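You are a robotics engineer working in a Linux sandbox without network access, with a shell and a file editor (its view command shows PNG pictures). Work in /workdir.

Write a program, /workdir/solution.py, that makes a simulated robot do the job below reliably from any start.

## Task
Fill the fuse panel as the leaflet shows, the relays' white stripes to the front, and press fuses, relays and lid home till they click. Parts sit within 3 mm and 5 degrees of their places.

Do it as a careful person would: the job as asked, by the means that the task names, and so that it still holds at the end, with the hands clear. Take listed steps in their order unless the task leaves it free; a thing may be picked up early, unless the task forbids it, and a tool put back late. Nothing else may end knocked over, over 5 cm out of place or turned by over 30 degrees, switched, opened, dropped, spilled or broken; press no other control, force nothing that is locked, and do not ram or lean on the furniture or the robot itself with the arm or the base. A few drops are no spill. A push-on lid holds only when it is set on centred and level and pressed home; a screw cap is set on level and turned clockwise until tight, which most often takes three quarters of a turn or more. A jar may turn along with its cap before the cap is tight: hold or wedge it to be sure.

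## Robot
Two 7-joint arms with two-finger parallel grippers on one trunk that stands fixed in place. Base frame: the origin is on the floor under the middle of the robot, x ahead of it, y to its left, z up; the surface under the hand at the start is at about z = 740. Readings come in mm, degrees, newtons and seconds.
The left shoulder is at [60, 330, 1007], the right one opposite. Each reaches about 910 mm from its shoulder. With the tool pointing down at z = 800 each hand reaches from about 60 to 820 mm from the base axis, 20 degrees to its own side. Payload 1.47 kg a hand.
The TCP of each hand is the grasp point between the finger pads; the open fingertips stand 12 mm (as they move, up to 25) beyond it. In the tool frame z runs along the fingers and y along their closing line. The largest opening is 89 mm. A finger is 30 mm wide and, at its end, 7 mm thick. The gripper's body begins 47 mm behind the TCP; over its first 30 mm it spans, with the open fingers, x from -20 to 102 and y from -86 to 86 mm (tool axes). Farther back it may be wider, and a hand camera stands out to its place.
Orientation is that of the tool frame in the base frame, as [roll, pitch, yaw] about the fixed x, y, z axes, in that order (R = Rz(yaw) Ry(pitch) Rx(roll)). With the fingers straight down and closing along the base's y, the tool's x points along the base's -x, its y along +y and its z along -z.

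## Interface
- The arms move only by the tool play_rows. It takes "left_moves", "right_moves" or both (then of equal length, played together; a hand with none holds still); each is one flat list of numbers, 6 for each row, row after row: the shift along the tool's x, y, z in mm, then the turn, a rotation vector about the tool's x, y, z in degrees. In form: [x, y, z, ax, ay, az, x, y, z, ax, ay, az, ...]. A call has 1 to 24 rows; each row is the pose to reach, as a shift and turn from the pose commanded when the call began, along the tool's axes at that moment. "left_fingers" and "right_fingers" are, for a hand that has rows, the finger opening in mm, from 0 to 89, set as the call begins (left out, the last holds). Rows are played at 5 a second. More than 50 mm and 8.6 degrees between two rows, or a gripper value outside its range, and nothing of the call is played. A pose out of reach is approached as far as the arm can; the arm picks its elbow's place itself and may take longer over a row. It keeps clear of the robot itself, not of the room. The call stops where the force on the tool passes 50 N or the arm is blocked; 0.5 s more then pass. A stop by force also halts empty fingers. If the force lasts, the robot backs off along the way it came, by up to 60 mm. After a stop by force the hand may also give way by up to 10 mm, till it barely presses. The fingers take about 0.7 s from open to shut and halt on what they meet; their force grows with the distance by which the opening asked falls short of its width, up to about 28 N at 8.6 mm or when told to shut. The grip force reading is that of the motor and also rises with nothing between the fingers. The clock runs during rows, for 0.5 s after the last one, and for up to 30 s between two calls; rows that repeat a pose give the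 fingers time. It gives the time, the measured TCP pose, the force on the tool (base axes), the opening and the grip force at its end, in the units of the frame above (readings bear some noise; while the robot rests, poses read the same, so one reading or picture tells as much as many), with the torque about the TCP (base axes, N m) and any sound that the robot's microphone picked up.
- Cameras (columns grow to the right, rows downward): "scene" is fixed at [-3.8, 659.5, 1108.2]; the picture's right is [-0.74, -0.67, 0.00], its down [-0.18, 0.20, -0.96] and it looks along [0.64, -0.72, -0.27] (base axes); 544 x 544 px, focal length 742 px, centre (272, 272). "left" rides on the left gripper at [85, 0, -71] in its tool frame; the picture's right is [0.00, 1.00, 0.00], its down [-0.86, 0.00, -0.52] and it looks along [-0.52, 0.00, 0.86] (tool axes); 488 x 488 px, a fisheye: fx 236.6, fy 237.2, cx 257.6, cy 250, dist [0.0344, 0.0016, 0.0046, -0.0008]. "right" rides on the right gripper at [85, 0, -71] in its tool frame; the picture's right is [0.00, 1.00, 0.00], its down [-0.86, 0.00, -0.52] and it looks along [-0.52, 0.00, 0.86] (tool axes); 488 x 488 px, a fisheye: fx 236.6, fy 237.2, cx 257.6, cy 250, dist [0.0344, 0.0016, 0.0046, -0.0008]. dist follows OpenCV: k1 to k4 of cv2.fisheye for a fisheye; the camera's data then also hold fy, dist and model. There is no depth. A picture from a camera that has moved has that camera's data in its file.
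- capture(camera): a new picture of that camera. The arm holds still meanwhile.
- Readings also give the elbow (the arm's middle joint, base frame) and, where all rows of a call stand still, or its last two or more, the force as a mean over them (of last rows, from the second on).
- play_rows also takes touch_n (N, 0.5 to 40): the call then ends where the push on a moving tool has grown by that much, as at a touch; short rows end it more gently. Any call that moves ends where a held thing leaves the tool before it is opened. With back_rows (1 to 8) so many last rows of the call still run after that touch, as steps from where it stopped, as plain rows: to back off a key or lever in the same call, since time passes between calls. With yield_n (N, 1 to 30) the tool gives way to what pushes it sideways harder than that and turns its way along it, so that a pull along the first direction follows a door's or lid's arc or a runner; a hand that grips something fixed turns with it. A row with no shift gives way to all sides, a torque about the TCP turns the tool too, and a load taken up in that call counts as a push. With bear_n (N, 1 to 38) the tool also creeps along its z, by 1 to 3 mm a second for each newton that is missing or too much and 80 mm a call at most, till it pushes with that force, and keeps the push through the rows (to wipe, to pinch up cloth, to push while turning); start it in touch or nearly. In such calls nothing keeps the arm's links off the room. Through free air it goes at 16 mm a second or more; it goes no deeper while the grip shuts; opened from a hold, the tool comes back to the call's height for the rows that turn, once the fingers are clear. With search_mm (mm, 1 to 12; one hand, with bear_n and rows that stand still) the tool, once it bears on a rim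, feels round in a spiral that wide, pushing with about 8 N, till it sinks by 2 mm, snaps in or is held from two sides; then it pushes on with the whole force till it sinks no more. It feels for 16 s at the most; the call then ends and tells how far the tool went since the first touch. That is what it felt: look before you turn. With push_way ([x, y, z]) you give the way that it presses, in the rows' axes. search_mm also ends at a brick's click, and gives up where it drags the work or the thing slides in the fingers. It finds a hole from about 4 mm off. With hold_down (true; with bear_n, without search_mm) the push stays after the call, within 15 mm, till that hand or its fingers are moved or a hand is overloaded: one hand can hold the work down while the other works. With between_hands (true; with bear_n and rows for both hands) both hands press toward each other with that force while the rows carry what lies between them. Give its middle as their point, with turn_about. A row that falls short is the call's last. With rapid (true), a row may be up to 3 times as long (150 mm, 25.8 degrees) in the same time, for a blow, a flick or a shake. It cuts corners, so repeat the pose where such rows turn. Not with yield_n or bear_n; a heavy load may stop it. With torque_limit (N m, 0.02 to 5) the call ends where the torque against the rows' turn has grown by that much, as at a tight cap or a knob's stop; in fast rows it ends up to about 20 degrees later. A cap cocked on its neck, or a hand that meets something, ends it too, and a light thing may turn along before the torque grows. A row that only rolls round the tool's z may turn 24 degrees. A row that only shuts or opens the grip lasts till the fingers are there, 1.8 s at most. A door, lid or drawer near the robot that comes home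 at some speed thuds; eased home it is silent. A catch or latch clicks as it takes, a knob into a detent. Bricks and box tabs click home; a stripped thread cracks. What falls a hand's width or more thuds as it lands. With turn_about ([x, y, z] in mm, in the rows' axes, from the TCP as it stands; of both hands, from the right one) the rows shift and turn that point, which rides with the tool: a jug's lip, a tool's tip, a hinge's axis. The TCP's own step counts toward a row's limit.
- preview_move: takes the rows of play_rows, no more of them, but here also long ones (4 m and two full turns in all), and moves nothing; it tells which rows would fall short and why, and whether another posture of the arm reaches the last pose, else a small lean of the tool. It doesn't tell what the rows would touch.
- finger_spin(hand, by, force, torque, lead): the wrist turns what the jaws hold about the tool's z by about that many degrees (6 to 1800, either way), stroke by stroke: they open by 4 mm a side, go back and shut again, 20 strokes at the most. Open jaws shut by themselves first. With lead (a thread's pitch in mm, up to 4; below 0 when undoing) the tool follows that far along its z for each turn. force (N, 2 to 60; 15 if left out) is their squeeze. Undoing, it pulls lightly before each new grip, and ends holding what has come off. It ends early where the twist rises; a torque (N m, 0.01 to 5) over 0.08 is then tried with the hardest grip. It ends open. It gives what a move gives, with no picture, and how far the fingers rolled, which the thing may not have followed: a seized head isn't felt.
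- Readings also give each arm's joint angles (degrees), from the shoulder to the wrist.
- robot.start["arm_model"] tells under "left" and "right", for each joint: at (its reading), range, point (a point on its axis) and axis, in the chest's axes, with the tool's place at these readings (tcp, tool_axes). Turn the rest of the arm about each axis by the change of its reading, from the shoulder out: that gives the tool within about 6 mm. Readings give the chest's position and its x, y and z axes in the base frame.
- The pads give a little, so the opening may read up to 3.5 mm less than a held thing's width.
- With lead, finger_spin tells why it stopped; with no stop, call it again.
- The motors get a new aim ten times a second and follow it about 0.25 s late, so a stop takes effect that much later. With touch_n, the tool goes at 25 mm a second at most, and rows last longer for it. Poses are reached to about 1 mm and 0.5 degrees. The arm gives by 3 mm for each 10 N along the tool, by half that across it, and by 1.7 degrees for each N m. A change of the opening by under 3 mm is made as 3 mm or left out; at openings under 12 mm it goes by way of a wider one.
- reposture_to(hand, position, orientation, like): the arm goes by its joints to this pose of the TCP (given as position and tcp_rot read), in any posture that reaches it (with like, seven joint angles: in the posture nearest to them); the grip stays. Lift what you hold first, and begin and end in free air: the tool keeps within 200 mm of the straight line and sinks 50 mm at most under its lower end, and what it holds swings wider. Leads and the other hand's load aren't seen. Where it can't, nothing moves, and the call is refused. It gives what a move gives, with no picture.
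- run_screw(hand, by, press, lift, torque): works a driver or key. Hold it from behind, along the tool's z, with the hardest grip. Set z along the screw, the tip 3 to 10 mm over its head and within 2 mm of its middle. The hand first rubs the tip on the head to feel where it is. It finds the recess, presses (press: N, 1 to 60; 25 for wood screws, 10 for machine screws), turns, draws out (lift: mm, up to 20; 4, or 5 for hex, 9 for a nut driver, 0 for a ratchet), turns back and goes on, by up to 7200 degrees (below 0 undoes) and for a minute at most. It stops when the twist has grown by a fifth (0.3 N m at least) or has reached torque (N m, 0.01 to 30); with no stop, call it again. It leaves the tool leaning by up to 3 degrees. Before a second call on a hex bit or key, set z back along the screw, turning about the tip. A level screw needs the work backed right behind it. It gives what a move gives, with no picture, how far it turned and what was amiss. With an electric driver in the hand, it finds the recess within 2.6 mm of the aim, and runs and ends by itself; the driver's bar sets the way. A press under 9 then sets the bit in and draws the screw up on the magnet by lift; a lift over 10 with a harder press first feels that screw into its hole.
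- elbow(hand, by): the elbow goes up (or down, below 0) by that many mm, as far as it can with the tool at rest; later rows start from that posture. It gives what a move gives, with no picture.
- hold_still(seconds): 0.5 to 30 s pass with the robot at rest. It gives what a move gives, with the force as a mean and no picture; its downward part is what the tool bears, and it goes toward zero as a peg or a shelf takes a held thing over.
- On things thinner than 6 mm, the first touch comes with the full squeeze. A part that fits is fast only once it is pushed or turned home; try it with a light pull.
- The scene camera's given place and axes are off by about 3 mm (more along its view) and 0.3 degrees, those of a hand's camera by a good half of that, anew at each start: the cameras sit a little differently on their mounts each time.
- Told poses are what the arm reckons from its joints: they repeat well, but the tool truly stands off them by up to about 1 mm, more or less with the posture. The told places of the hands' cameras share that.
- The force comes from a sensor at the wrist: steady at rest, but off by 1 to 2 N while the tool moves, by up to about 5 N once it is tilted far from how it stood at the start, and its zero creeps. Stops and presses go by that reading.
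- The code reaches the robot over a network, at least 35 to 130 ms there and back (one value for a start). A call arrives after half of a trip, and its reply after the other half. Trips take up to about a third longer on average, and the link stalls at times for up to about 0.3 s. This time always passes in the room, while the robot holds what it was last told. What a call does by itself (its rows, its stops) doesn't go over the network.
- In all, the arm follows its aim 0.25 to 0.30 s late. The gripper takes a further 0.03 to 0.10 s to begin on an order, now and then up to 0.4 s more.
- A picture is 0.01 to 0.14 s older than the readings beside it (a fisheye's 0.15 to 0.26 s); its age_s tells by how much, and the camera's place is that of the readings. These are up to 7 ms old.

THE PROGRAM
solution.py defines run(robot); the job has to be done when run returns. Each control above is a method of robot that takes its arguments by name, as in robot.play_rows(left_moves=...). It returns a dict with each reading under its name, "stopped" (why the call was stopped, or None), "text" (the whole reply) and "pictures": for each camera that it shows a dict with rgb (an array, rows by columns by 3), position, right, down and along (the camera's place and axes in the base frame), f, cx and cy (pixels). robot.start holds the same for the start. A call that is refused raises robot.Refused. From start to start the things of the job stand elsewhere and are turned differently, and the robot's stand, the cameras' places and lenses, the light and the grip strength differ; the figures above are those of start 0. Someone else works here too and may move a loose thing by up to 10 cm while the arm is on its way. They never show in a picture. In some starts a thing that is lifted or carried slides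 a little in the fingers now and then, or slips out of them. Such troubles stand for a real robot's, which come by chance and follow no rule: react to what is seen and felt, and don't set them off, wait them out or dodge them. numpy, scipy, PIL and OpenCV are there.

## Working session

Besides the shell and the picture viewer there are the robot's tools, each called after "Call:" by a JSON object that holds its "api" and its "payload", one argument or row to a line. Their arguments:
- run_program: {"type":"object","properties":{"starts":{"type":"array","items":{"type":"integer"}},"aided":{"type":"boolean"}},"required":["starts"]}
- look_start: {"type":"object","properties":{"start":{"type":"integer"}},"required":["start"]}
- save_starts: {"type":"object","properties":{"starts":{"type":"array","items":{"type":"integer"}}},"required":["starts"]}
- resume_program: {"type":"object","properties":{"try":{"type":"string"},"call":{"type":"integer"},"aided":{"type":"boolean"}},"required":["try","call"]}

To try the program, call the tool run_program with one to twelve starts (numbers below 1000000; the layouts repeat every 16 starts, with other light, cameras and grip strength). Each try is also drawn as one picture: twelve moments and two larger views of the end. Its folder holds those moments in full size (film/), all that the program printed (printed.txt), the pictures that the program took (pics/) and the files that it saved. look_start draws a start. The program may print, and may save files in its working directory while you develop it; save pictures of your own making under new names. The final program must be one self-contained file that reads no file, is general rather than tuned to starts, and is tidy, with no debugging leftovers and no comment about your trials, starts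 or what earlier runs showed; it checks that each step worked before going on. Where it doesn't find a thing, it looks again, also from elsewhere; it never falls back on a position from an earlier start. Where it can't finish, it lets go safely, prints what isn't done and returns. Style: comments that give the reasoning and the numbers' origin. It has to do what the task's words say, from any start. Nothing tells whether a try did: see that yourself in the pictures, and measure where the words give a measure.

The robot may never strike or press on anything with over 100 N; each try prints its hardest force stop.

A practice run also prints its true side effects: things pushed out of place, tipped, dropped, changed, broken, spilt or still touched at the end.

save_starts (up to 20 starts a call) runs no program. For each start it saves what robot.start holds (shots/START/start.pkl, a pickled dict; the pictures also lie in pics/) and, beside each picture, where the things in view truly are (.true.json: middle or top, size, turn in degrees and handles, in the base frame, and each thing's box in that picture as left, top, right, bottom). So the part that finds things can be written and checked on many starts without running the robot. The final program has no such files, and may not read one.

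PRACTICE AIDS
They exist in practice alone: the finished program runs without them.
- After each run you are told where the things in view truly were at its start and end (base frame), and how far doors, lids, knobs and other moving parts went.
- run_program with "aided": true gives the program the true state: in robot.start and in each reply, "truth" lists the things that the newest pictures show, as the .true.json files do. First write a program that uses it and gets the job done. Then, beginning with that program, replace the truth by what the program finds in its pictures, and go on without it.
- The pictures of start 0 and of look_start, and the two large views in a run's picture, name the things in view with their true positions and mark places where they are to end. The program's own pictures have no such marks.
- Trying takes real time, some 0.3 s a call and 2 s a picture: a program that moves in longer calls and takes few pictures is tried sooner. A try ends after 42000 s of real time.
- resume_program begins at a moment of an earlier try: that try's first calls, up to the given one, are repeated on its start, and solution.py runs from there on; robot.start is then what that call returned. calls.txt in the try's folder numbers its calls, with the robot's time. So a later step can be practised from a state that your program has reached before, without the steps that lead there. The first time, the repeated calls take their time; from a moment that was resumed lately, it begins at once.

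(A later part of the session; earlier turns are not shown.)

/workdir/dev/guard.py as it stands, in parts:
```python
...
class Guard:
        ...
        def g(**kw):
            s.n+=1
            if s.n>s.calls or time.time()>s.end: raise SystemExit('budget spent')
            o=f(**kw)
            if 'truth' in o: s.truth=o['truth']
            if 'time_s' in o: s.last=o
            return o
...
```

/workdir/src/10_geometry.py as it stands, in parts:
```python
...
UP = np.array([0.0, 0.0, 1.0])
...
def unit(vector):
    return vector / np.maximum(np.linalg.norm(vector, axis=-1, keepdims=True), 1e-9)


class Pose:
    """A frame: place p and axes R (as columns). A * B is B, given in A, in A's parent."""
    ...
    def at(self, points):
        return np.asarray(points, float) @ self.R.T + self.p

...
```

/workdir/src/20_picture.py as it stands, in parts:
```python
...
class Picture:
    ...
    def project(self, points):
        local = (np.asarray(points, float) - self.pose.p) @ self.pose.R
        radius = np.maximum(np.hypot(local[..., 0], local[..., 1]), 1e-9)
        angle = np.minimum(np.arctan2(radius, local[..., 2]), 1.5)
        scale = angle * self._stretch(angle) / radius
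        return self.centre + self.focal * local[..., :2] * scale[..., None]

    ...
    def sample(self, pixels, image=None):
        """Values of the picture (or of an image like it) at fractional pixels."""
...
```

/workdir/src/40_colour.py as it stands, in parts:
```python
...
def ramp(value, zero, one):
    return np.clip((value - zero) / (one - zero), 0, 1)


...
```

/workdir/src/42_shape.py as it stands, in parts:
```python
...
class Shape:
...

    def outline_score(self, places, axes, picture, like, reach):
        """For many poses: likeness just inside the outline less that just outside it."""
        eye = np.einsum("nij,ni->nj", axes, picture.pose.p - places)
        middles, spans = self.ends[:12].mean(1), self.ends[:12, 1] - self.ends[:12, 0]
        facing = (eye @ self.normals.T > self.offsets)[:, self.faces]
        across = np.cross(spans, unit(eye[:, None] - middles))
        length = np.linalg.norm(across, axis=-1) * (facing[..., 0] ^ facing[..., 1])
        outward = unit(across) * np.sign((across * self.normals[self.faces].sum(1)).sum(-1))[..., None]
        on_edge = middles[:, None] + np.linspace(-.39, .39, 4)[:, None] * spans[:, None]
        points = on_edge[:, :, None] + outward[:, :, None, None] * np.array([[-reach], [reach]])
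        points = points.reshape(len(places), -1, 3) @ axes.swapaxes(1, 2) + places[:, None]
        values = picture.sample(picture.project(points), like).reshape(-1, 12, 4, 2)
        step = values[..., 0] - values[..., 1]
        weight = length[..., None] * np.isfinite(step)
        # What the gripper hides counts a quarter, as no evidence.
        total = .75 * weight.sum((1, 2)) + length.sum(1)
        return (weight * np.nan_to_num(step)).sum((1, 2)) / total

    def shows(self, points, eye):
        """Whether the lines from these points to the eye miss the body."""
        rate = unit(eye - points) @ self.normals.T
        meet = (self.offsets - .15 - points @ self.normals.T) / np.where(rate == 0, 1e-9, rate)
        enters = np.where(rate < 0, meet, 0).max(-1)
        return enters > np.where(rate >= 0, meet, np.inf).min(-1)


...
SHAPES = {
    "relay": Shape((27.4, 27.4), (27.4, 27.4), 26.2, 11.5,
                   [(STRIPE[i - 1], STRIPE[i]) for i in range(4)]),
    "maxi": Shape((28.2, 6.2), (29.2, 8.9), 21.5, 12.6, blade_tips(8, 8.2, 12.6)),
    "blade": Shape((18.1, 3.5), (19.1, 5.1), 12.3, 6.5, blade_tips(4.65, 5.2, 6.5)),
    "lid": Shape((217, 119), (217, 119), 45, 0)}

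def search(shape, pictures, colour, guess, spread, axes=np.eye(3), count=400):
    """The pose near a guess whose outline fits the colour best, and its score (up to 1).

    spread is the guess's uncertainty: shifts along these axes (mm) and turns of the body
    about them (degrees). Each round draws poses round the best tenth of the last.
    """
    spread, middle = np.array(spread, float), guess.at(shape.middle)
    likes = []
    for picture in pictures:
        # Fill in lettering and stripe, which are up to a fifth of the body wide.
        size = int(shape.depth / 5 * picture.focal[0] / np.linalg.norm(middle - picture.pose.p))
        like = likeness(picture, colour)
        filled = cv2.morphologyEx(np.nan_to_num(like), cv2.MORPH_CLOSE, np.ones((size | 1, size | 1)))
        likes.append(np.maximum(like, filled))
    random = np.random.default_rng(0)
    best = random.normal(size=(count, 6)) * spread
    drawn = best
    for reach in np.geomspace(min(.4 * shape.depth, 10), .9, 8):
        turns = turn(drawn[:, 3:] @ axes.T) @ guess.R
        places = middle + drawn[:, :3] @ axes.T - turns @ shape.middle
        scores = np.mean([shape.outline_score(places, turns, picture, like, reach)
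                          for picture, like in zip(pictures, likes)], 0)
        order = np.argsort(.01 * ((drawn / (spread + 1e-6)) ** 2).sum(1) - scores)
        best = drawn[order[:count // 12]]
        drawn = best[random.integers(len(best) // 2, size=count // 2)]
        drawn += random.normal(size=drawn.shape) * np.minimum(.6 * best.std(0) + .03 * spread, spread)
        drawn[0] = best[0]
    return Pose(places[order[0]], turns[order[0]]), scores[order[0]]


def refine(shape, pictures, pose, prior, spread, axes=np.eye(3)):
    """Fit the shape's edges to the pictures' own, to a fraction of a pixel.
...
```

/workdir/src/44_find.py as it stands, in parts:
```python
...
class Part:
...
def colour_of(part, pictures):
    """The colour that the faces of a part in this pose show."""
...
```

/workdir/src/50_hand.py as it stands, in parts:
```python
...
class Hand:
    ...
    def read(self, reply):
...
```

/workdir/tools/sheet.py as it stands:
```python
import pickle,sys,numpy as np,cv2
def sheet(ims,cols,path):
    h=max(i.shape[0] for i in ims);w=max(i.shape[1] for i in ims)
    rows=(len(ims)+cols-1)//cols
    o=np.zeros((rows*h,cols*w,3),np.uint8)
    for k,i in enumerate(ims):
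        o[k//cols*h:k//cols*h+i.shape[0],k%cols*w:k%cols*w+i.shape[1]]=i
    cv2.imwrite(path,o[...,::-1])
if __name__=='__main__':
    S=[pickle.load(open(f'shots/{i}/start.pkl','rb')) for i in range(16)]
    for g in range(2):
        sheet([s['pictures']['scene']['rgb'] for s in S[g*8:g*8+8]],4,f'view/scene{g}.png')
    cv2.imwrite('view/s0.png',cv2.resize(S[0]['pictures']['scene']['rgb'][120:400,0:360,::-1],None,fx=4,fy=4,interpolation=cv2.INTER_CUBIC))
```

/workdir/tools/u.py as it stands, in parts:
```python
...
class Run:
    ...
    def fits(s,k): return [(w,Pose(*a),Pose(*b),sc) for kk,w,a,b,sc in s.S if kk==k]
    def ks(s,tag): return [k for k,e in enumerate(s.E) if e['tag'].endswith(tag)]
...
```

```bash
cd /workdir && for r in runs/030_start{0,1,2,12}; do echo "== $r"; grep -n "left the tool\|dropp\|thud\|heard" $r/printed.txt | cut -c1-220 | head -12; done; sed -n 1,200p runs/030_start0/printed.txt | cut -c1-210 | sed -n 1,75p
```

```text
== runs/030_start0
== runs/030_start1
209:[1782 2075s]    ! right heard: pop q -127 -56 128 75 44 70 -2
216:[1792 2094s]    ! right heard: thud q -134 -28 153 99 20 78 -168
== runs/030_start2
== runs/030_start12
[0 0s] survey 0
[23 35s] calib left -0.33 1.17 2.90 0.01 -0.19 0.06 638.8 -31.0 776.0 -90.11
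[35 51s] calib right 0.86 -0.28 -0.46 0.12 -0.18 0.04 639.8 -31.1 776.0 -90.24
[35 51s] ===== relay black 0 30.3
[46 62s] examine #14 576 -400 [0.42, 0.38, 0.17, 0.15] at 575.5 -398.7 753.5 yaw 26 tilt 90 | err -0.5 -0.7 -0.5 yaw 116.0 tilt 90
[56 79s] picked #17 right lean 5 head -64 [0.55] w 28.1 at 575.6 -398.6 753.4 yaw 26 tilt 90 | err -0.4 -0.6 -0.6 yaw 116.0 tilt 90 q -4 21 -3 119 -5 36 62
[63 92s] put down 570 -470 lean 5 head -75 q -7 17 -7 115 -3 46 64
[74 103s] examine #20 571 -468 [0.48, 0.45, 0.17, 0.16] at 568.6 -464.6 753.5 yaw 14 tilt 90 | err -0.4 -0.6 -0.5 yaw 105.0 tilt 90
[84 120s] picked #23 right lean -30 head -76 [0.55] w 28.1 at 569.2 -464.3 753.7 yaw 15 tilt 90 | err 0.2 -0.3 -0.3 yaw 105.0 tilt 90 q -18 39 -10 90 30 74 35
[91 135s] put down 570 -540 lean 60 head -22 q -60 33 43 149 13 -56 -26
[104 148s] examine #26 572 -540 [0.44, 0.58, 0.3, 0.18] at 570.6 -541.5 758.9 yaw 157 tilt 0 | err -0.4 -0.5 -0.1 yaw 157.0 tilt 0
[110 161s] picked #27 right lean 10 head -113 [0.74] w 28.1 at 570.7 -542.3 758.6 yaw 157 tilt 0 | err -0.3 -1.3 -0.4 yaw 157.0 tilt 0 q -0 29 -21 108 0 46 94
[114 168s] measure #28 [0.44] tip moved -0.4 0.3 0.4 turn 0.1 1.1 -0.1 at 489.0 -31.5 835.5 yaw -90 tilt 1 | err 0.0 -0.5 -0.5 yaw -90.0 tilt 1
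[117 171s]   panel #29 ('-0.1 0.5 -0.4', np.float64(-0.03))
[139 189s] press CLICK xy 0.1 0.2 | 8.9/1 8.1/3 7.7/4 7.2/7 6.8/8 6.4/10 6.3/11 4.8/12 4.8/13 4.6/16 4.3/18 4.1/20 3.8/23 3.4/26 3.2/28 -1.4/25 -1.3/4 -1.0/2 side 4.5
[141 192s] ===== maxi green 75 -11.5
[146 197s] examine #31 446 -152 [0.56, 0.36, 0.29, 0.43, 0.5, 0.31, 0.28] at 438.7 -152.8 762.0 yaw -117 tilt 0 | err -257.3 -320.8 -2.0 yaw -122.0 tilt 0
[153 210s] picked #32 right lean 10 head -27 [0.45] w 28.4 at 440.0 -153.0 761.9 yaw -118 tilt 0 | err -256.0 -321.0 -2.1 yaw -122.0 tilt 0 q 5 3 22 144 -19 29 70
[156 212s] measure #33 [0.55] tip moved 0.4 0.0 4.2 turn -0.1 -2.0 0.1 at 491.0 -105.2 828.8 yaw -90 tilt 2 | err -205.0 -273.2 64.8 yaw -122.0 tilt 0
[159 216s]   panel #34 ('0.4 0.7 0.4', np.float64(0.12))
[167 222s] press no xy -0.1 0.4 | 12.1/0 12.2/2 12.2/5 12.2/8 12.3/9 12.2/1 side 2.6
[177 231s] press no xy 0.4 0.2 | 12.5/0 11.9/3 11.9/4 11.9/7 11.9/9 11.9/11 12.2/0 side 3.2
[186 238s] press no xy -0.5 -0.2 | 12.7/0 11.9/2 11.9/5 11.9/6 11.9/10 12.4/-0 side 2.8
[196 247s] press no xy 0.5 0.2 | 12.0/1 12.0/3 12.0/6 12.0/9 12.0/11 12.5/0 side 3.4
[205 254s] press no xy 0.0 0.3 | 12.1/1 12.1/2 12.1/6 12.1/8 12.1/9 12.1/1 side 1.8
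[215 263s] press no xy 0.3 0.3 | 11.9/1 11.9/3 11.9/7 11.9/8 11.9/11 11.9/1 side 2.8
[225 271s] press no xy 0.3 0.2 | 11.9/1 11.9/4 11.9/6 11.9/9 11.9/9 11.9/2 side 2.3
[234 278s] press no xy 0.4 -0.3 | 11.9/0 11.9/4 11.9/6 11.9/9 12.9/0 side 2.8
[244 287s] press no xy -0.1 -0.1 | 12.0/2 12.0/6 11.9/7 11.9/9 11.9/11 12.4/0 side 2.8
[254 295s] press no xy 0.1 0.4 | 11.7/1 11.7/4 11.7/6 11.7/8 11.7/10 11.9/1 side 2.2
[263 303s] press no xy 0.1 -0.3 | 12.0/0 11.8/2 11.8/5 11.8/7 11.8/10 12.3/0 side 2.9
[267 307s] measure #35 [0.43] tip moved 1.0 -0.0 0.1 turn 0.1 2.6 -0.1 at 439.0 -105.8 829.9 yaw -90 tilt 3 | err -257.0 -273.8 65.9 yaw -122.0 tilt 0
[270 311s]   panel #36 ('0.1 0.5 0.4', np.float64(0.06))
[279 318s] press no xy -0.0 0.2 | 11.8/2 11.8/3 11.8/6 11.7/9 11.7/10 11.9/1 side 3.2
[289 328s] press no xy 1.0 0.3 | 12.3/0 12.0/3 12.0/5 12.0/8 12.0/9 12.0/2 side 2.7
[298 336s] press no xy 0.5 -0.2 | 13.0/0 12.1/3 12.1/6 12.0/7 11.9/10 12.5/0 side 2.9
[307 343s] press no xy 0.2 0.0 | 12.4/-0 11.8/2 11.8/5 11.8/6 11.8/9 12.7/-0 side 3.5
[317 351s] press no xy 0.4 -0.1 | 12.0/2 11.9/5 12.0/7 11.9/8 11.9/11 12.4/0 side 3.1
[328 360s] press no xy 0.3 -0.1 | 12.0/1 12.0/4 12.0/6 12.0/9 11.9/9 12.1/3 12.3/0 side 2.4
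[337 368s] press no xy 0.3 -1.0 | 12.0/0 12.0/2 12.0/5 11.9/8 11.9/9 12.6/0 side 2.8
[346 375s] press no xy 0.2 -0.4 | 11.9/2 11.8/5 11.8/6 11.7/9 12.5/0 side 2.2
[356 384s] press no xy 0.1 0.5 | 11.7/1 12.0/3 11.8/6 11.8/9 11.7/10 11.9/1 side 3.0
[367 393s] press no xy 0.5 0.4 | 12.1/1 12.0/3 12.0/6 12.0/9 11.9/9 12.0/3 12.3/0 side 2.8
[375 400s] press no xy 0.3 0.0 | 13.9/1 13.8/2 13.8/5 13.8/7 13.8/9 14.0/1 side 2.6
[379 404s] measure #37 [0.56] tip moved -3.4 0.0 0.0 turn -0.0 -7.0 0.0 at 438.2 -105.2 826.8 yaw -90 tilt 7 | err -257.8 -273.2 62.8 yaw -122.0 tilt 0
[382 408s]   panel #38 ('0.2 0.1 0.7', np.float64(0.19))
[391 415s] press no xy 0.6 0.1 | 10.8/-0 10.5/3 10.7/4 10.7/8 10.7/10 10.9/1 side 2.4
[400 423s] press no xy 0.3 0.2 | 12.3/1 12.3/4 12.3/4 12.3/8 12.3/10 12.8/0 side 3.2
[409 430s] press no xy 0.3 0.4 | 13.1/0 12.3/2 12.3/4 12.3/7 12.3/10 12.9/0 side 2.5
[418 438s] press no xy -0.1 0.5 | 12.6/0 12.2/3 12.2/5 12.2/8 12.2/11 12.8/0 side 3.1
[427 446s] press no xy 0.7 0.5 | 13.5/0 12.1/3 12.1/6 12.1/6 12.1/10 12.8/-0 side 1.9
[436 453s] press no xy -0.2 0.2 | 12.9/-0 12.1/2 12.1/6 12.1/6 12.1/9 12.1/1 side 2.3
[445 461s] press no xy 0.4 0.4 | 12.2/2 12.2/5 12.2/6 12.2/9 12.2/1 side 2.5
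[454 468s] press no xy 0.3 0.6 | 12.3/2 12.3/5 12.3/8 12.3/9 12.6/-0 side 2.3
[463 476s] press no xy 0.1 0.3 | 12.8/-0 12.3/3 11.9/5 11.9/8 11.9/9 12.3/1 side 2.7
[472 483s] press no xy -0.1 1.1 | 12.9/0 12.1/2 12.1/6 12.0/8 12.0/9 12.5/-0 side 2.5
[481 491s] press no xy 0.2 -0.6 | 12.0/2 12.0/5 12.0/7 11.9/9 12.5/0 side 2.2
green maxi: it does not find its way in
[489 503s] put down 605 -190 lean 17 head -0 q -1 16 17 121 -20 28 31
[495 509s] examine #40 610 -187 [0.55, 0.29, 0.28, 0.44, 0.52, 0.57, 0.24] at 610.8 -190.6 775.7 yaw 90 tilt 90 | err -85.2 -358.6 11.7 yaw -122.0 tilt 0
[503 522s] picked #41 right lean -0 head 0 [0.42] w 28.1 at 612.1 -189.7 775.6 yaw 91 tilt 90 | err -83.9 -357.7 11.6 yaw -122.0 tilt 0 q -1 34 18 96 -12 52 21
green maxi: the right hand does not get to [678. -31. 847.]
[520 546s] put down 535 -15 lean 50 head -1 q 70 19 -34 125 -94 21 128
[528 555s] examine #43 537 -16 [0.24, 0.25, 0.43, 0.56, 0.58, 0.32, 0.22] at 541.7 -14.3 763.1 yaw -90 tilt 90 | err -154.3 -182.3 -0.9 yaw -122.0 tilt 0
[544 577s] picked #47 right lean -0 head 1 [0.67, 0.67] w 28.1 at 543.3 -15.7 763.3 yaw -89 tilt 90 | err -152.7 -183.7 -0.7 yaw -122.0 tilt 0 q 40 28 -6 108 4 45 31
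[550 588s] put down 465 -15 lean -0 head 60 q 36 12 0 120 -0 47 -23
[557 595s] examine #49 465 -15 [0.25, 0.2, 0.43, 0.58, 0.55, 0.32, 0.21] at 457.5 -8.0 760.6 yaw 60 tilt 90 | err -238.5 -176.0 -3.4 yaw -122.0 tilt 0
[569 614s] picked #51 right lean -0 head -30 [0.6, 0.62] w 27.3 at 453.8 -5.6 760.1 yaw 59 tilt 90 | err -242.2 -173.6 -3.9 yaw -122.0 tilt 0 q 44 22 -7 116 4 43 64
[577 630s] measure #52 [0.42] tip moved 3.6 0.1 -9.1 turn -0.2 11.1 0.2 at 492.4 -105.9 825.0 yaw -91 tilt 11 | err -203.6 -273.9 61.0 yaw -122.0 tilt 0
green maxi: it has turned in the fingers
While clearing the right hand: there is no free place on the table to turn it
While clearing the right hand: there is no free place on the table to turn it
While clearing the right hand: there is no free place on the table to turn it
[587 643s] examine #55 450 -161 [0.24, 0.22, 0.38, 0.59, 0.64, 0.32, 0.31] at 448.2 -161.2 761.2 yaw 24 tilt 90 | err -247.8 -329.2 -2.8 yaw -122.0 tilt 0
green maxi: the fingers shut to 26.7 mm, not to 29.3
```

View /workdir/runs/031_start5/film.png

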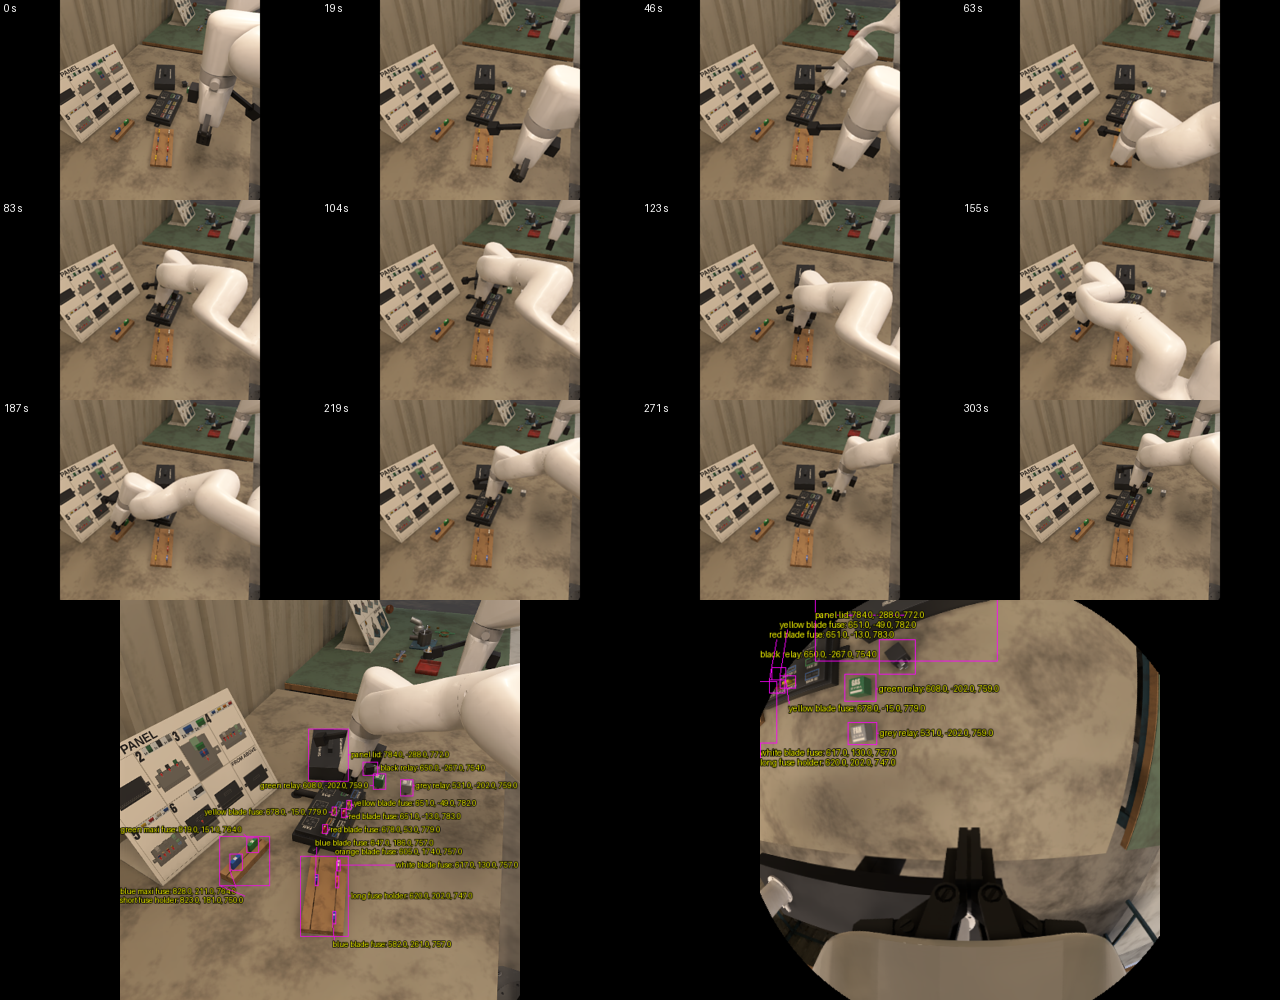

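```bash
cd /workdir && cp -r src /tmp/src_old && python3 - <<'E'
import re
s=open('src/42_shape.py').read()
old=s[s.index("    def outline_score"):s.index("    def shows")]
new='''    def scores(self, places, axes, picture, image, reach):
        """For many poses: the step in likeness across the outline, and the edges' contrast.

        The image holds the likeness and the three log colours. Both scores go up to 1.
        """
        eye = np.einsum("nij,ni->nj", axes, picture.pose.p - places)
        middles, spans = self.ends[:12].mean(1), self.ends[:12, 1] - self.ends[:12, 0]
        facing = (eye @ self.normals.T > self.offsets)[:, self.faces]
        across = np.cross(spans, unit(eye[:, None] - middles))
        sense = np.where((across * self.normals[self.faces].sum(1)).sum(-1, keepdims=True) < 0, -1, 1)
        on_edge = middles[:, None] + np.linspace(-.39, .39, 4)[:, None] * spans[:, None]
        points = on_edge[:, :, None] + (sense * unit(across))[:, :, None, None] * [[-reach], [reach]]
        points = points.reshape(len(places), -1, 3) @ axes.swapaxes(1, 2) + places[:, None]
        values = picture.sample(picture.project(points), image).reshape(-1, 12, 4, 2, 4)
        step = values[..., 0, :] - values[..., 1, :]
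        seen = np.isfinite(step[..., 0])
        # An edge steps the same way all along it; grain and shadows give 0.05 at most.
        contrast = ramp(np.linalg.norm(step[..., 1:].mean(2), axis=-1), .03, .25)

        def mean_along(edges, values):           # what the gripper hides is weak counter-evidence
            length = (np.linalg.norm(across, axis=-1) * edges)[..., None]
            return (length * seen * values).sum((1, 2)) / (length * (.25 + .75 * seen)).sum((1, 2))

        return (mean_along(facing[..., 0] ^ facing[..., 1], np.nan_to_num(step[..., 0])),
                mean_along(facing.any(-1), contrast[..., None]))

'''
s=s.replace(old,new)
s=s.replace('''def search(shape, pictures, colour, guess, spread, axes=np.eye(3), count=400):
    """The pose near a guess whose outline fits the colour best, and its score (up to 1).
''','''def search(shape, pictures, colour, guess, spread, axes=np.eye(3), count=400):
    """The pose near a guess that fits colour and edges best, and its two scores.
''')
s=s.replace("    likes = []\n","    images = []\n")
s=s.replace("likes.append(np.maximum(like, filled))","images.append(np.dstack([np.maximum(like, filled), picture.colours]))")
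s=s.replace('''        scores = np.mean([shape.outline_score(places, turns, picture, like, reach)
                          for picture, like in zip(pictures, likes)], 0)
        order = np.argsort(.01 * ((drawn / (spread + 1e-6)) ** 2).sum(1) - scores)
''','''        scores = np.mean([shape.scores(places, turns, picture, image, reach)
                          for picture, image in zip(pictures, images)], 0)
        order = np.argsort(.02 * ((drawn / (spread + 1e-6)) ** 2).sum(1) - scores.sum(0))
''')
s=s.replace("return Pose(places[order[0]], turns[order[0]]), scores[order[0]]","return Pose(places[order[0]], turns[order[0]]), scores[:, order[0]]")
open('src/42_shape.py','w').write(s)
E
cat > tools/t_pick.py <<'E'
exec(open('/workdir/tools/u.py').read())
def truth(p,kind,colour,c):
    T=[t for t in p.e['truth'] or [] if (t['name'].startswith(colour+' '+kind) if kind!='lid' else 'lid' in t['name'])]
    return min(T,key=lambda t:np.linalg.norm(t['centre']-c)) if T else dict(centre=c*np.nan,tilt=None,yaw=0)
ims=[]
for n in sys.argv[2:]:
    R=Run(n)
    for k in R.ks('pick'):
        kind,colour=R.E[k]['step'][:2]; p=R[k]; F=R.fits(k); prior=F[0][1]; sh=SHAPES[kind]
        if sys.argv[1]!='all' and colour not in sys.argv[1]: continue
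        cen=lambda q:q.at(UP*(sh.height-sh.pins)/2)
        t=truth(p,kind,colour,cen(prior))
        pose,sc=search(sh,[p],colour,prior,(3,3,.3,0,0,4)); fin=refine(sh,[p],pose,prior,(2,2,.3,0,0,3))
        e=lambda q:np.linalg.norm((cen(q)-t['centre'])[:2])
        print(n[4:],k,colour,kind,'L' if prior.R[2,2]<.5 else 'U','old %.2f'%F[0][3],sc,'prior %.1f old %.1f new %.1f'%(e(prior),e(F[-1][2]),e(fin)),colour_of(Part(kind,colour,fin),[p]))
E
python3 tools/t_pick.py all 030_start0 030_start1 030_start2 030_start12
```

```text
start0 17 black relay L old 0.55 [0.52 1.  ] prior 0.8 old 0.8 new 0.8 black
start0 23 black relay L old 0.55 [0.46 1.  ] prior 0.7 old 0.4 new 0.4 black
start0 27 black relay U old 0.74 [0.69 0.98] prior 0.7 old 1.3 new 1.3 black
start0 32 green maxi U old 0.45 [0.35 0.88] prior 411.3 old 410.6 new 411.4 green
start0 41 green maxi L old 0.42 [0.21 0.76] prior 368.6 old 367.4 new 369.1 green
start0 46 green maxi L old 0.67 [0.5  0.78] prior 238.8 old 238.8 new 238.8 green
start0 47 green maxi L old 0.67 [0.48 0.9 ] prior 238.8 old 238.9 new 238.0 green
start0 50 green maxi L old 0.60 [0.56 0.76] prior 296.4 old 297.8 new 297.8 green
start0 51 green maxi L old 0.62 [0.6  0.78] prior 297.8 old 298.0 new 298.0 green
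start0 56 green maxi L old 0.63 [0.63 0.77] prior 412.0 old 409.3 new 409.3 green
start0 57 green maxi L old 0.60 [0.59 0.76] prior 409.3 old 407.9 new 407.9 green
start0 60 green maxi L old 0.66 [0.64 0.77] prior 418.5 old 425.0 new 425.0 green
start0 61 green maxi L old 0.59 [0.59 0.77] prior 425.0 old 422.7 new 422.7 green
start0 66 green maxi L old 0.61 [0.62 0.6 ] prior 300.8 old 291.7 new 291.7 green
start0 67 green maxi L old 0.62 [0.62 0.61] prior 291.7 old 291.4 new 291.5 green
start0 70 green maxi L old 0.66 [0.61 0.79] prior 345.2 old 344.3 new 344.3 green
start0 71 green maxi L old 0.71 [0.71 0.77] prior 344.3 old 344.2 new 344.2 green
start0 76 green maxi L old 0.46 [0.52 0.9 ] prior 237.2 old 236.8 new 233.0 green
start0 77 green maxi L old 0.46 [0.51 0.91] prior 236.8 old 237.9 new 232.7 green
start0 78 green maxi L old 0.48 [0.51 0.9 ] prior 237.9 old 236.3 new 234.2 green
start0 83 green maxi L old 0.59 [0.59 1.  ] prior 236.0 old 234.9 new 234.7 green
start0 84 green maxi L old 0.56 [0.58 1.  ] prior 234.9 old 227.8 new 234.5 green
start0 85 green maxi L old 0.43 [0.46 0.76] prior 227.8 old 228.5 new 228.5 green
start0 91 green maxi U old 0.91 [0.9 1. ] prior 0.8 old 0.5 new 0.5 green
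start0 96 blue maxi U old 0.83 [0.83 1.  ] prior 0.4 old 1.3 new 1.3 blue
start0 97 blue maxi U old 0.87 [0.87 1.  ] prior 1.3 old 0.3 new 0.3 blue
start0 102 red blade U old 0.72 [0.72 1.  ] prior 1.1 old 1.1 new 1.1 red
start0 107 orange blade U old 0.68 [0.68 1.  ] prior 0.6 old 0.9 new 0.9 orange
start0 112 orange blade L old 0.46 [0.27 0.99] prior 1.5 old 1.2 new 1.3 orange
start0 119 orange blade L old 0.57 [0.52 1.  ] prior 1.0 old 2.4 new 0.9 orange
start0 122 orange blade L old 0.97 [0.97 1.  ] prior 1.4 old 1.1 new 1.1 orange
start0 126 orange blade L old 0.59 [0.58 0.97] prior 1.2 old 0.5 new 0.6 orange
start0 129 orange blade L old 0.72 [0.72 1.  ] prior 1.3 old 0.5 new 0.5 orange
start0 135 orange blade L old 0.66 [0.65 1.  ] prior 0.8 old 0.3 new 0.2 orange
start0 138 orange blade L old 0.36 [0.33 0.98] prior 1.7 old 0.5 new 0.5 orange
start0 141 orange blade L old 0.31 [0.35 1.  ] prior 1.1 old 2.8 new 2.8 orange
start0 148 orange blade L old 0.70 [0.69 1.  ] prior 0.6 old 0.2 new 0.2 orange
start0 151 orange blade L old 0.41 [0.41 1.  ] prior 0.9 old 0.8 new 0.8 orange
start0 156 orange blade U old 0.52 [0.49 0.65] prior 5.6 old 9.2 new 9.2 orange
start0 157 orange blade U old 0.62 [0.51 0.65] prior 9.2 old 10.6 new 10.1 orange
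start0 158 orange blade U old 0.57 [0.46 0.6 ] prior 10.6 old 10.0 new 8.9 orange
start1 18 black relay U old 0.70 [0.69 1.  ] prior 1.0 old 0.9 new 0.9 black
start1 23 green maxi L old 0.69 [0.63 0.76] prior 354.9 old 358.5 new 358.5 green
start1 24 green maxi L old 0.68 [0.62 0.79] prior 358.5 old 359.7 new 359.7 green
start1 29 green maxi L old 0.35 [0.24 0.53] prior 319.1 old 313.1 new 319.2 green
start1 30 green maxi L old 0.37 [0.2  0.54] prior 313.1 old 313.4 new 314.2 green
start1 31 green maxi L old 0.34 [0.35 0.63] prior 313.4 old 314.5 new 313.0 green
start1 34 green maxi L old 0.46 [0.39 0.71] prior 314.3 old 313.0 new 314.5 green
start1 35 green maxi L old 0.47 [0.48 0.65] prior 313.0 old 315.1 new 315.1 green
start1 36 green maxi L old 0.42 [0.39 0.68] prior 315.1 old 315.6 new 315.6 green
start1 39 green maxi L old 0.55 [0.56 0.72] prior 233.3 old 239.0 new 239.6 green
start1 40 green maxi L old 0.52 [0.51 0.7 ] prior 239.0 old 240.2 new 240.2 green
start1 45 green maxi L old 0.68 [0.67 0.79] prior 279.3 old 278.0 new 278.0 green
start1 46 green maxi L old 0.70 [0.7  0.79] prior 278.0 old 278.0 new 278.0 green
start1 51 green maxi L old 0.44 [0.42 0.84] prior 219.2 old 216.8 new 216.8 green
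start1 52 green maxi L old 0.52 [0.47 0.88] prior 216.8 old 212.3 new 218.5 green
start1 53 green maxi L old 0.51 [0.4  0.69] prior 212.3 old 207.8 new 211.5 green
start1 56 green maxi L old 0.49 [0.45 0.57] prior 220.5 old 219.9 new 219.9 green
start1 57 green maxi L old 0.45 [0.41 0.63] prior 219.9 old 221.8 new 223.9 green
start1 58 green maxi L old 0.49 [0.47 0.62] prior 221.8 old 220.1 new 220.0 green
start1 65 green maxi U old 0.57 [0.61 1.  ] prior 1.4 old 1.3 new 1.3 green
start1 70 blue maxi U old 0.90 [0.89 0.92] prior 1.1 old 1.1 new 1.1 blue
start1 75 red blade U old 0.84 [0.84 1.  ] prior 1.5 old 1.9 new 1.9 red
start1 80 orange blade U old 0.55 [0.47 0.86] prior 0.5 old 6.0 new 6.0 orange
start1 81 orange blade U old 0.49 [0.43 0.87] prior 6.0 old 5.1 new 5.1 orange
start1 82 orange blade U old 0.56 [0.56 0.85] prior 5.1 old 5.5 new 5.5 orange
start1 87 yellow blade U old 0.56 [0.56 0.97] prior 1.3 old 1.7 new 1.7 yellow
start1 91 yellow blade L old 0.55 [0.55 1.  ] prior 1.5 old 2.0 new 2.0 yellow
start1 106 yellow blade U old 0.59 [0.59 1.  ] prior 1.1 old 2.2 new 2.2 yellow
start1 137 yellow blade U old 0.63 [0.62 1.  ] prior 2.5 old 3.0 new 3.7 yellow
start1 214 yellow blade U old 0.53 [0.5  0.97] prior 3.7 old 4.6 new 4.6 yellow
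start1 215 yellow blade U old 0.65 [0.65 1.  ] prior 4.6 old 4.7 new 4.5 yellow
start1 220 blue blade U old 0.65 [0.64 1.  ] prior 1.2 old 0.9 new 0.9 blue
start1 225 blue blade U old 0.71 [0.69 1.  ] prior 1.3 old 1.7 new 1.7 blue
start1 230 white blade U old 0.26 [0.26 0.9 ] prior 0.8 old 1.3 new 1.3 white
start1 235 red blade U old 0.87 [0.87 1.  ] prior 0.8 old 1.3 new 1.3 red
start1 336 yellow blade L old 0.43 [0.41 0.89] prior 45.8 old 47.4 new 47.4 yellow
start1 337 yellow blade L old 0.42 [0.41 0.93] prior 47.4 old 47.5 new 47.5 yellow
start1 384 yellow blade U old 0.53 [0.51 0.93] prior 47.9 old 42.8 new 42.8 yellow
start1 385 yellow blade U old 0.46 [0.41 0.96] prior 42.8 old 40.8 new 40.9 yellow
start1 386 yellow blade U old 0.44 [0.36 0.95] prior 40.8 old 42.2 new 41.0 yellow
start1 394 yellow blade U old 0.51 [0.51 0.92] prior 48.2 old 42.4 new 42.4 yellow
start1 395 yellow blade U old 0.52 [0.4  0.94] prior 42.4 old 39.7 new 39.9 yellow
start1 396 yellow blade U old 0.46 [0.4  0.85] prior 39.7 old 38.6 new 38.9 yellow
start2 17 black relay L old 0.62 [0.6 1. ] prior 1.6 old 1.8 new 1.8 black
start2 25 black relay L old 0.32 [0.31 0.85] prior 2.2 old 1.0 new 1.0 black
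start2 29 black relay U old 0.64 [0.61 1.  ] prior 0.9 old 0.9 new 0.9 black
start2 34 green maxi U old 0.69 [0.67 1.  ] prior 0.8 old 1.9 new 1.9 green
start2 39 blue maxi U old 0.57 [0.53 0.99] prior 1.7 old 2.5 new 1.7 blue
start2 40 blue maxi U old 0.58 [0.58 1.  ] prior 2.5 old 2.9 new 1.7 blue
start2 51 blue maxi L old 0.80 [0.8 1. ] prior 0.9 old 1.6 new 1.6 blue
start2 54 blue maxi L old 0.91 [0.9 1. ] prior 1.5 old 2.7 new 2.7 blue
start2 59 blue maxi L old 0.17 [0.55 0.77] prior 1.6 old 7.1 new 16.7 blue
start2 62 blue maxi L old 0.18 [0.17 0.53] prior 2.4 old 7.3 new 7.3 blue
start2 87 blue maxi L old 0.17 [0.16 0.51] prior 2.0 old 7.8 new 6.0 blue
start2 116 blue maxi U old 0.28 [0.3  0.72] prior 152.0 old 151.9 new 154.8 black
start2 117 blue maxi U old 0.39 [0.26 0.65] prior 151.9 old 147.8 new 154.3 black
start2 118 blue maxi U old 0.38 [0.23 0.67] prior 147.8 old 152.9 new 146.9 black
start2 182 blue maxi L old 0.19 [0.53 0.8 ] prior 2.3 old 8.3 new 15.4 blue
start2 222 blue maxi L old 0.60 [0.58 0.78] prior 2.5 old 1.6 new 1.6 blue
start2 223 blue maxi L old 0.64 [0.57 0.69] prior 1.6 old 1.7 new 2.0 blue
start2 224 blue maxi L old 0.60 [0.56 0.72] prior 1.7 old 1.3 new 1.0 blue
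start2 262 blue maxi L old 0.62 [0.59 0.75] prior 2.4 old 1.0 new 0.9 blue
start2 263 blue maxi L old 0.59 [0.57 0.72] prior 1.0 old 2.1 new 2.1 blue
start2 264 blue maxi L old 0.58 [0.58 0.75] prior 2.1 old 1.3 new 1.1 blue
start2 306 blue maxi L old 0.59 [0.58 0.72] prior 2.8 old 0.2 new 0.5 blue
start2 307 blue maxi L old 0.68 [0.55 0.72] prior 0.2 old 0.6 new 0.5 blue
start2 308 blue maxi L old 0.58 [0.56 0.73] prior 0.6 old 0.6 new 0.6 blue
start2 385 blue maxi L old 0.59 [0.55 0.71] prior 2.1 old 0.8 new 0.9 blue
start2 386 blue maxi L old 0.65 [0.64 0.72] prior 0.8 old 1.4 new 1.4 blue
start2 387 blue maxi L old 0.59 [0.56 0.72] prior 1.4 old 1.1 new 1.0 blue
start12 64 black relay U old 0.65 [0.65 1.  ] prior 1.1 old 0.6 new 0.6 black
start12 69 green maxi U old 0.98 [0.99 1.  ] prior 2.9 old 0.8 new 0.8 green
start12 74 blue maxi U old 0.96 [0.96 1.  ] prior 2.5 old 0.9 new 0.9 blue
start12 79 red blade U old 0.79 [0.79 1.  ] prior 2.4 old 0.8 new 0.7 red
start12 84 orange blade U old 0.62 [0.61 0.83] prior 2.6 old 5.8 new 5.8 orange
start12 85 orange blade U old 0.53 [0.47 0.92] prior 5.8 old 5.9 new 5.8 orange
start12 90 yellow blade U old 0.45 [0.45 0.99] prior 2.0 old 0.1 new 0.1 yellow
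start12 91 yellow blade U old 0.43 [0.42 0.98] prior 0.1 old 0.4 new 0.4 yellow
start12 98 yellow blade U old 0.43 [0.44 0.97] prior 1.9 old 1.8 new 1.8 yellow
start12 104 yellow blade L old 0.74 [0.74 1.  ] prior 0.4 old 0.3 new 0.3 yellow
start12 107 yellow blade L old 0.61 [0.61 1.  ] prior 0.8 old 1.1 new 1.1 yellow
start12 112 yellow blade L old 0.45 [0.55 1.  ] prior 0.6 old 4.0 new 0.6 yellow
start12 113 yellow blade L old 0.61 [0.59 1.  ] prior 4.0 old 0.6 new 0.6 yellow
start12 114 yellow blade L old 0.68 [0.68 1.  ] prior 0.6 old 0.7 new 0.7 yellow
start12 118 yellow blade L old 0.59 [0.59 1.  ] prior 1.6 old 0.5 new 0.5 yellow
start12 122 yellow blade U old 0.74 [0.74 0.99] prior 1.1 old 2.8 new 2.8 yellow
start12 123 yellow blade U old 0.69 [0.69 0.97] prior 2.8 old 2.6 new 2.6 yellow
start12 128 blue blade U old 0.63 [0.62 1.  ] prior 2.6 old 0.5 new 0.5 blue
start12 129 blue blade U old 0.81 [0.81 1.  ] prior 0.5 old 0.9 new 0.9 blue
start12 134 blue blade U old 0.53 [0.51 1.  ] prior 1.9 old 1.9 new 1.9 blue
start12 139 white blade U old 0.02 [0.01 0.95] prior 1.9 old 1.5 new 0.6 grey
start12 142 white blade U old 0.01 [0.   0.95] prior 2.1 old 1.6 new 0.6 grey
start12 155 white blade U old 0.04 [0.01 0.78] prior 280.6 old 280.9 new 281.1 grey
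start12 170 white blade L old 0.53 [0.49 0.68] prior 208.8 old 209.8 new 208.9 white
start12 171 white blade L old 0.62 [0.63 0.67] prior 209.8 old 207.9 new 207.9 white
start12 172 white blade L old 0.53 [0.43 0.67] prior 207.9 old 209.8 new 209.8 white
start12 193 white blade L old 0.43 [0.4  0.48] prior 470.0 old 468.4 new 468.4 white
start12 196 white blade L old 0.48 [0.43 0.68] prior 461.2 old 462.5 new 462.5 white
start12 197 white blade L old 0.35 [0.29 0.56] prior 462.5 old 463.4 new 463.4 white
start12 202 white blade L old 0.29 [0.15 0.72] prior 470.0 old 467.2 new 467.2 white
start12 203 white blade L old 0.50 [0.49 0.66] prior 467.2 old 464.0 new 464.2 white
start12 204 white blade L old 0.30 [0.27 0.68] prior 464.0 old 467.8 new 463.4 white
start12 207 white blade L old 0.49 [0.4  0.59] prior 468.5 old 470.8 new 468.4 white
start12 208 white blade L old 0.49 [0.48 0.59] prior 470.8 old 468.8 new 468.6 white
start12 209 white blade L old 0.49 [0.43 0.59] prior 468.8 old 469.0 new 468.6 white
start12 214 white blade L old 0.48 [0.36 0.71] prior 461.9 old 462.1 new 462.0 white
start12 215 white blade L old 0.41 [0.37 0.67] prior 462.1 old 463.0 new 463.0 white
start12 220 white blade L old 0.37 [0.29 0.6 ] prior 462.1 old 462.2 new 464.5 white
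```

```bash
cd /workdir && cat > tools/t_pick.py <<'E'
exec(open('/workdir/tools/u.py').read())
import os
def truth(p,kind,colour,c):
    T=[t for t in p.e['truth'] or [] if (t['name'].startswith(colour+' '+kind) if kind!='lid' else 'lid' in t['name'])]
    return min(T,key=lambda t:np.linalg.norm(t['centre']-c)) if T else dict(centre=c*np.nan,tilt=None,yaw=0)
CASES=[]
for n in sys.argv[1:]:
    R=Run(n); last=-9
    for k in R.ks('pick'):
        first=k!=last+1; last=k
        if not first: continue
        kind,colour=R.E[k]['step'][:2]; p=R[k]; prior=R.fits(k)[0][1]; sh=SHAPES[kind]
        t=truth(p,kind,colour,prior.p); CASES.append((n[4:],k,p,kind,colour,prior,t))
def test(verbose=False):
    good=[];bad=[]; rng=np.random.default_rng(1)
    for n,k,p,kind,colour,prior,t in CASES:
        sh=SHAPES[kind]; cen=lambda q:q.at(UP*(sh.height-sh.pins)/2); e=lambda q:np.linalg.norm((cen(q)-t['centre'])[:2])
        pose,sc=search(sh,[p],colour,prior,(3,3,.3,0,0,4)); fin=refine(sh,[p],pose,prior,(2,2,.3,0,0,3))
        if e(prior)<5: good.append((e(fin),*sc,'%s#%d %s %s%s'%(n,k,colour,kind,'L' if prior.R[2,2]<.5 else '')))
        else: bad.append((*sc,'%s#%d %s'%(n,k,colour)))
    print('median err %.1f'%np.median([g[0] for g in good]),'worst:',['%s %.1f (%.2f %.2f)'%(g[3],*g[:3]) for g in sorted(good)[::-1][:9]])
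    print(' lowest edge:',['%s %.2f'%(g[3],g[2]) for g in sorted(good,key=lambda g:g[2])[:8]]); print(' false edge:',['%s %.2f'%(b[2],b[1]) for b in sorted(bad,key=lambda b:-b[1])[:8]])
src=open('/workdir/src/42_shape.py').read()
for a,b in eval(os.environ.get('V','[("","")]')):
    exec(src.replace(a,b) if a else src); print('--',b); test()
E
V='[("ramp(np.linalg.norm(step[..., 1:].mean(2), axis=-1), .03, .25)",x) for x in ("ramp(np.linalg.norm(step[..., 1:].mean(2), axis=-1), .03, .5)","1.5*np.tanh(np.linalg.norm(step[..., 1:].mean(2), axis=-1)/.7)","2*np.tanh(np.linalg.norm(step[..., 1:].mean(2), axis=-1)/.5)")]' python3 tools/t_pick.py 030_start0 030_start1 030_start2 030_start12
```

```text
-- ramp(np.linalg.norm(step[..., 1:].mean(2), axis=-1), .03, .5)
median err 1.1 worst: ['start2#59 blue maxiL 7.6 (0.16 0.45)', 'start2#182 blue maxiL 7.4 (0.18 0.45)', 'start2#62 blue maxiL 7.3 (0.19 0.45)', 'start2#87 blue maxiL 6.1 (0.17 0.47)', 'start12#84 orange blade 6.0 (0.57 0.70)', 'start1#214 yellow blade 4.6 (0.50 0.97)', 'start1#137 yellow blade 3.0 (0.62 0.99)', 'start12#122 yellow blade 2.8 (0.74 0.99)', 'start0#141 orange bladeL 2.8 (0.31 0.93)']
 lowest edge: ['start2#62 blue maxiL 0.45', 'start2#59 blue maxiL 0.45', 'start2#182 blue maxiL 0.45', 'start2#87 blue maxiL 0.47', 'start2#385 blue maxiL 0.59', 'start12#139 white blade 0.59', 'start2#222 blue maxiL 0.60', 'start0#112 orange bladeL 0.60']
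 false edge: ['start1#384 yellow 0.93', 'start1#394 yellow 0.91', 'start0#83 green 0.89', 'start1#336 yellow 0.88', 'start0#76 green 0.84', 'start1#51 green 0.82', 'start0#46 green 0.71', 'start12#155 white 0.69']
-- 1.5*np.tanh(np.linalg.norm(step[..., 1:].mean(2), axis=-1)/.7)
median err 1.1 worst: ['start2#59 blue maxiL 7.8 (0.16 0.61)', 'start2#62 blue maxiL 7.4 (0.18 0.59)', 'start2#182 blue maxiL 7.0 (0.18 0.60)', 'start2#87 blue maxiL 6.0 (0.17 0.59)', 'start12#84 orange blade 5.7 (0.60 0.80)', 'start1#214 yellow blade 4.6 (0.50 1.15)', 'start1#137 yellow blade 2.9 (0.61 1.17)', 'start12#122 yellow blade 2.8 (0.73 1.19)', 'start0#141 orange bladeL 2.8 (0.30 1.12)']
 lowest edge: ['start2#62 blue maxiL 0.59', 'start2#87 blue maxiL 0.59', 'start2#182 blue maxiL 0.60', 'start2#59 blue maxiL 0.61', 'start12#139 white blade 0.62', 'start12#142 white blade 0.66', 'start12#98 yellow blade 0.66', 'start0#112 orange bladeL 0.68']
 false edge: ['start1#394 yellow 1.11', 'start1#384 yellow 1.09', 'start1#336 yellow 0.91', 'start1#51 green 0.85', 'start0#83 green 0.84', 'start0#76 green 0.82', 'start0#46 green 0.73', 'start12#155 white 0.73']
-- 2*np.tanh(np.linalg.norm(step[..., 1:].mean(2), axis=-1)/.5)
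median err 1.1 worst: ['start2#59 blue maxiL 7.8 (0.16 0.90)', 'start2#62 blue maxiL 7.4 (0.19 0.80)', 'start2#182 blue maxiL 7.0 (0.17 0.87)', 'start2#87 blue maxiL 6.0 (0.18 0.87)', 'start1#214 yellow blade 4.6 (0.50 1.74)', 'start1#137 yellow blade 3.0 (0.61 1.78)', 'start12#122 yellow blade 2.8 (0.73 1.80)', 'start0#141 orange bladeL 2.8 (0.30 1.68)', 'start2#54 blue maxiL 2.7 (0.85 1.71)']
 lowest edge: ['start2#62 blue maxiL 0.80', 'start2#182 blue maxiL 0.87', 'start2#87 blue maxiL 0.87', 'start2#59 blue maxiL 0.90', 'start12#139 white blade 1.07', 'start0#112 orange bladeL 1.10', 'start2#385 blue maxiL 1.14', 'start12#142 white blade 1.14']
 false edge: ['start1#394 yellow 1.69', 'start1#384 yellow 1.65', 'start1#336 yellow 1.51', 'start0#83 green 1.40', 'start1#51 green 1.37', 'start0#76 green 1.31', 'start12#155 white 1.19', 'start0#46 green 1.19']
```

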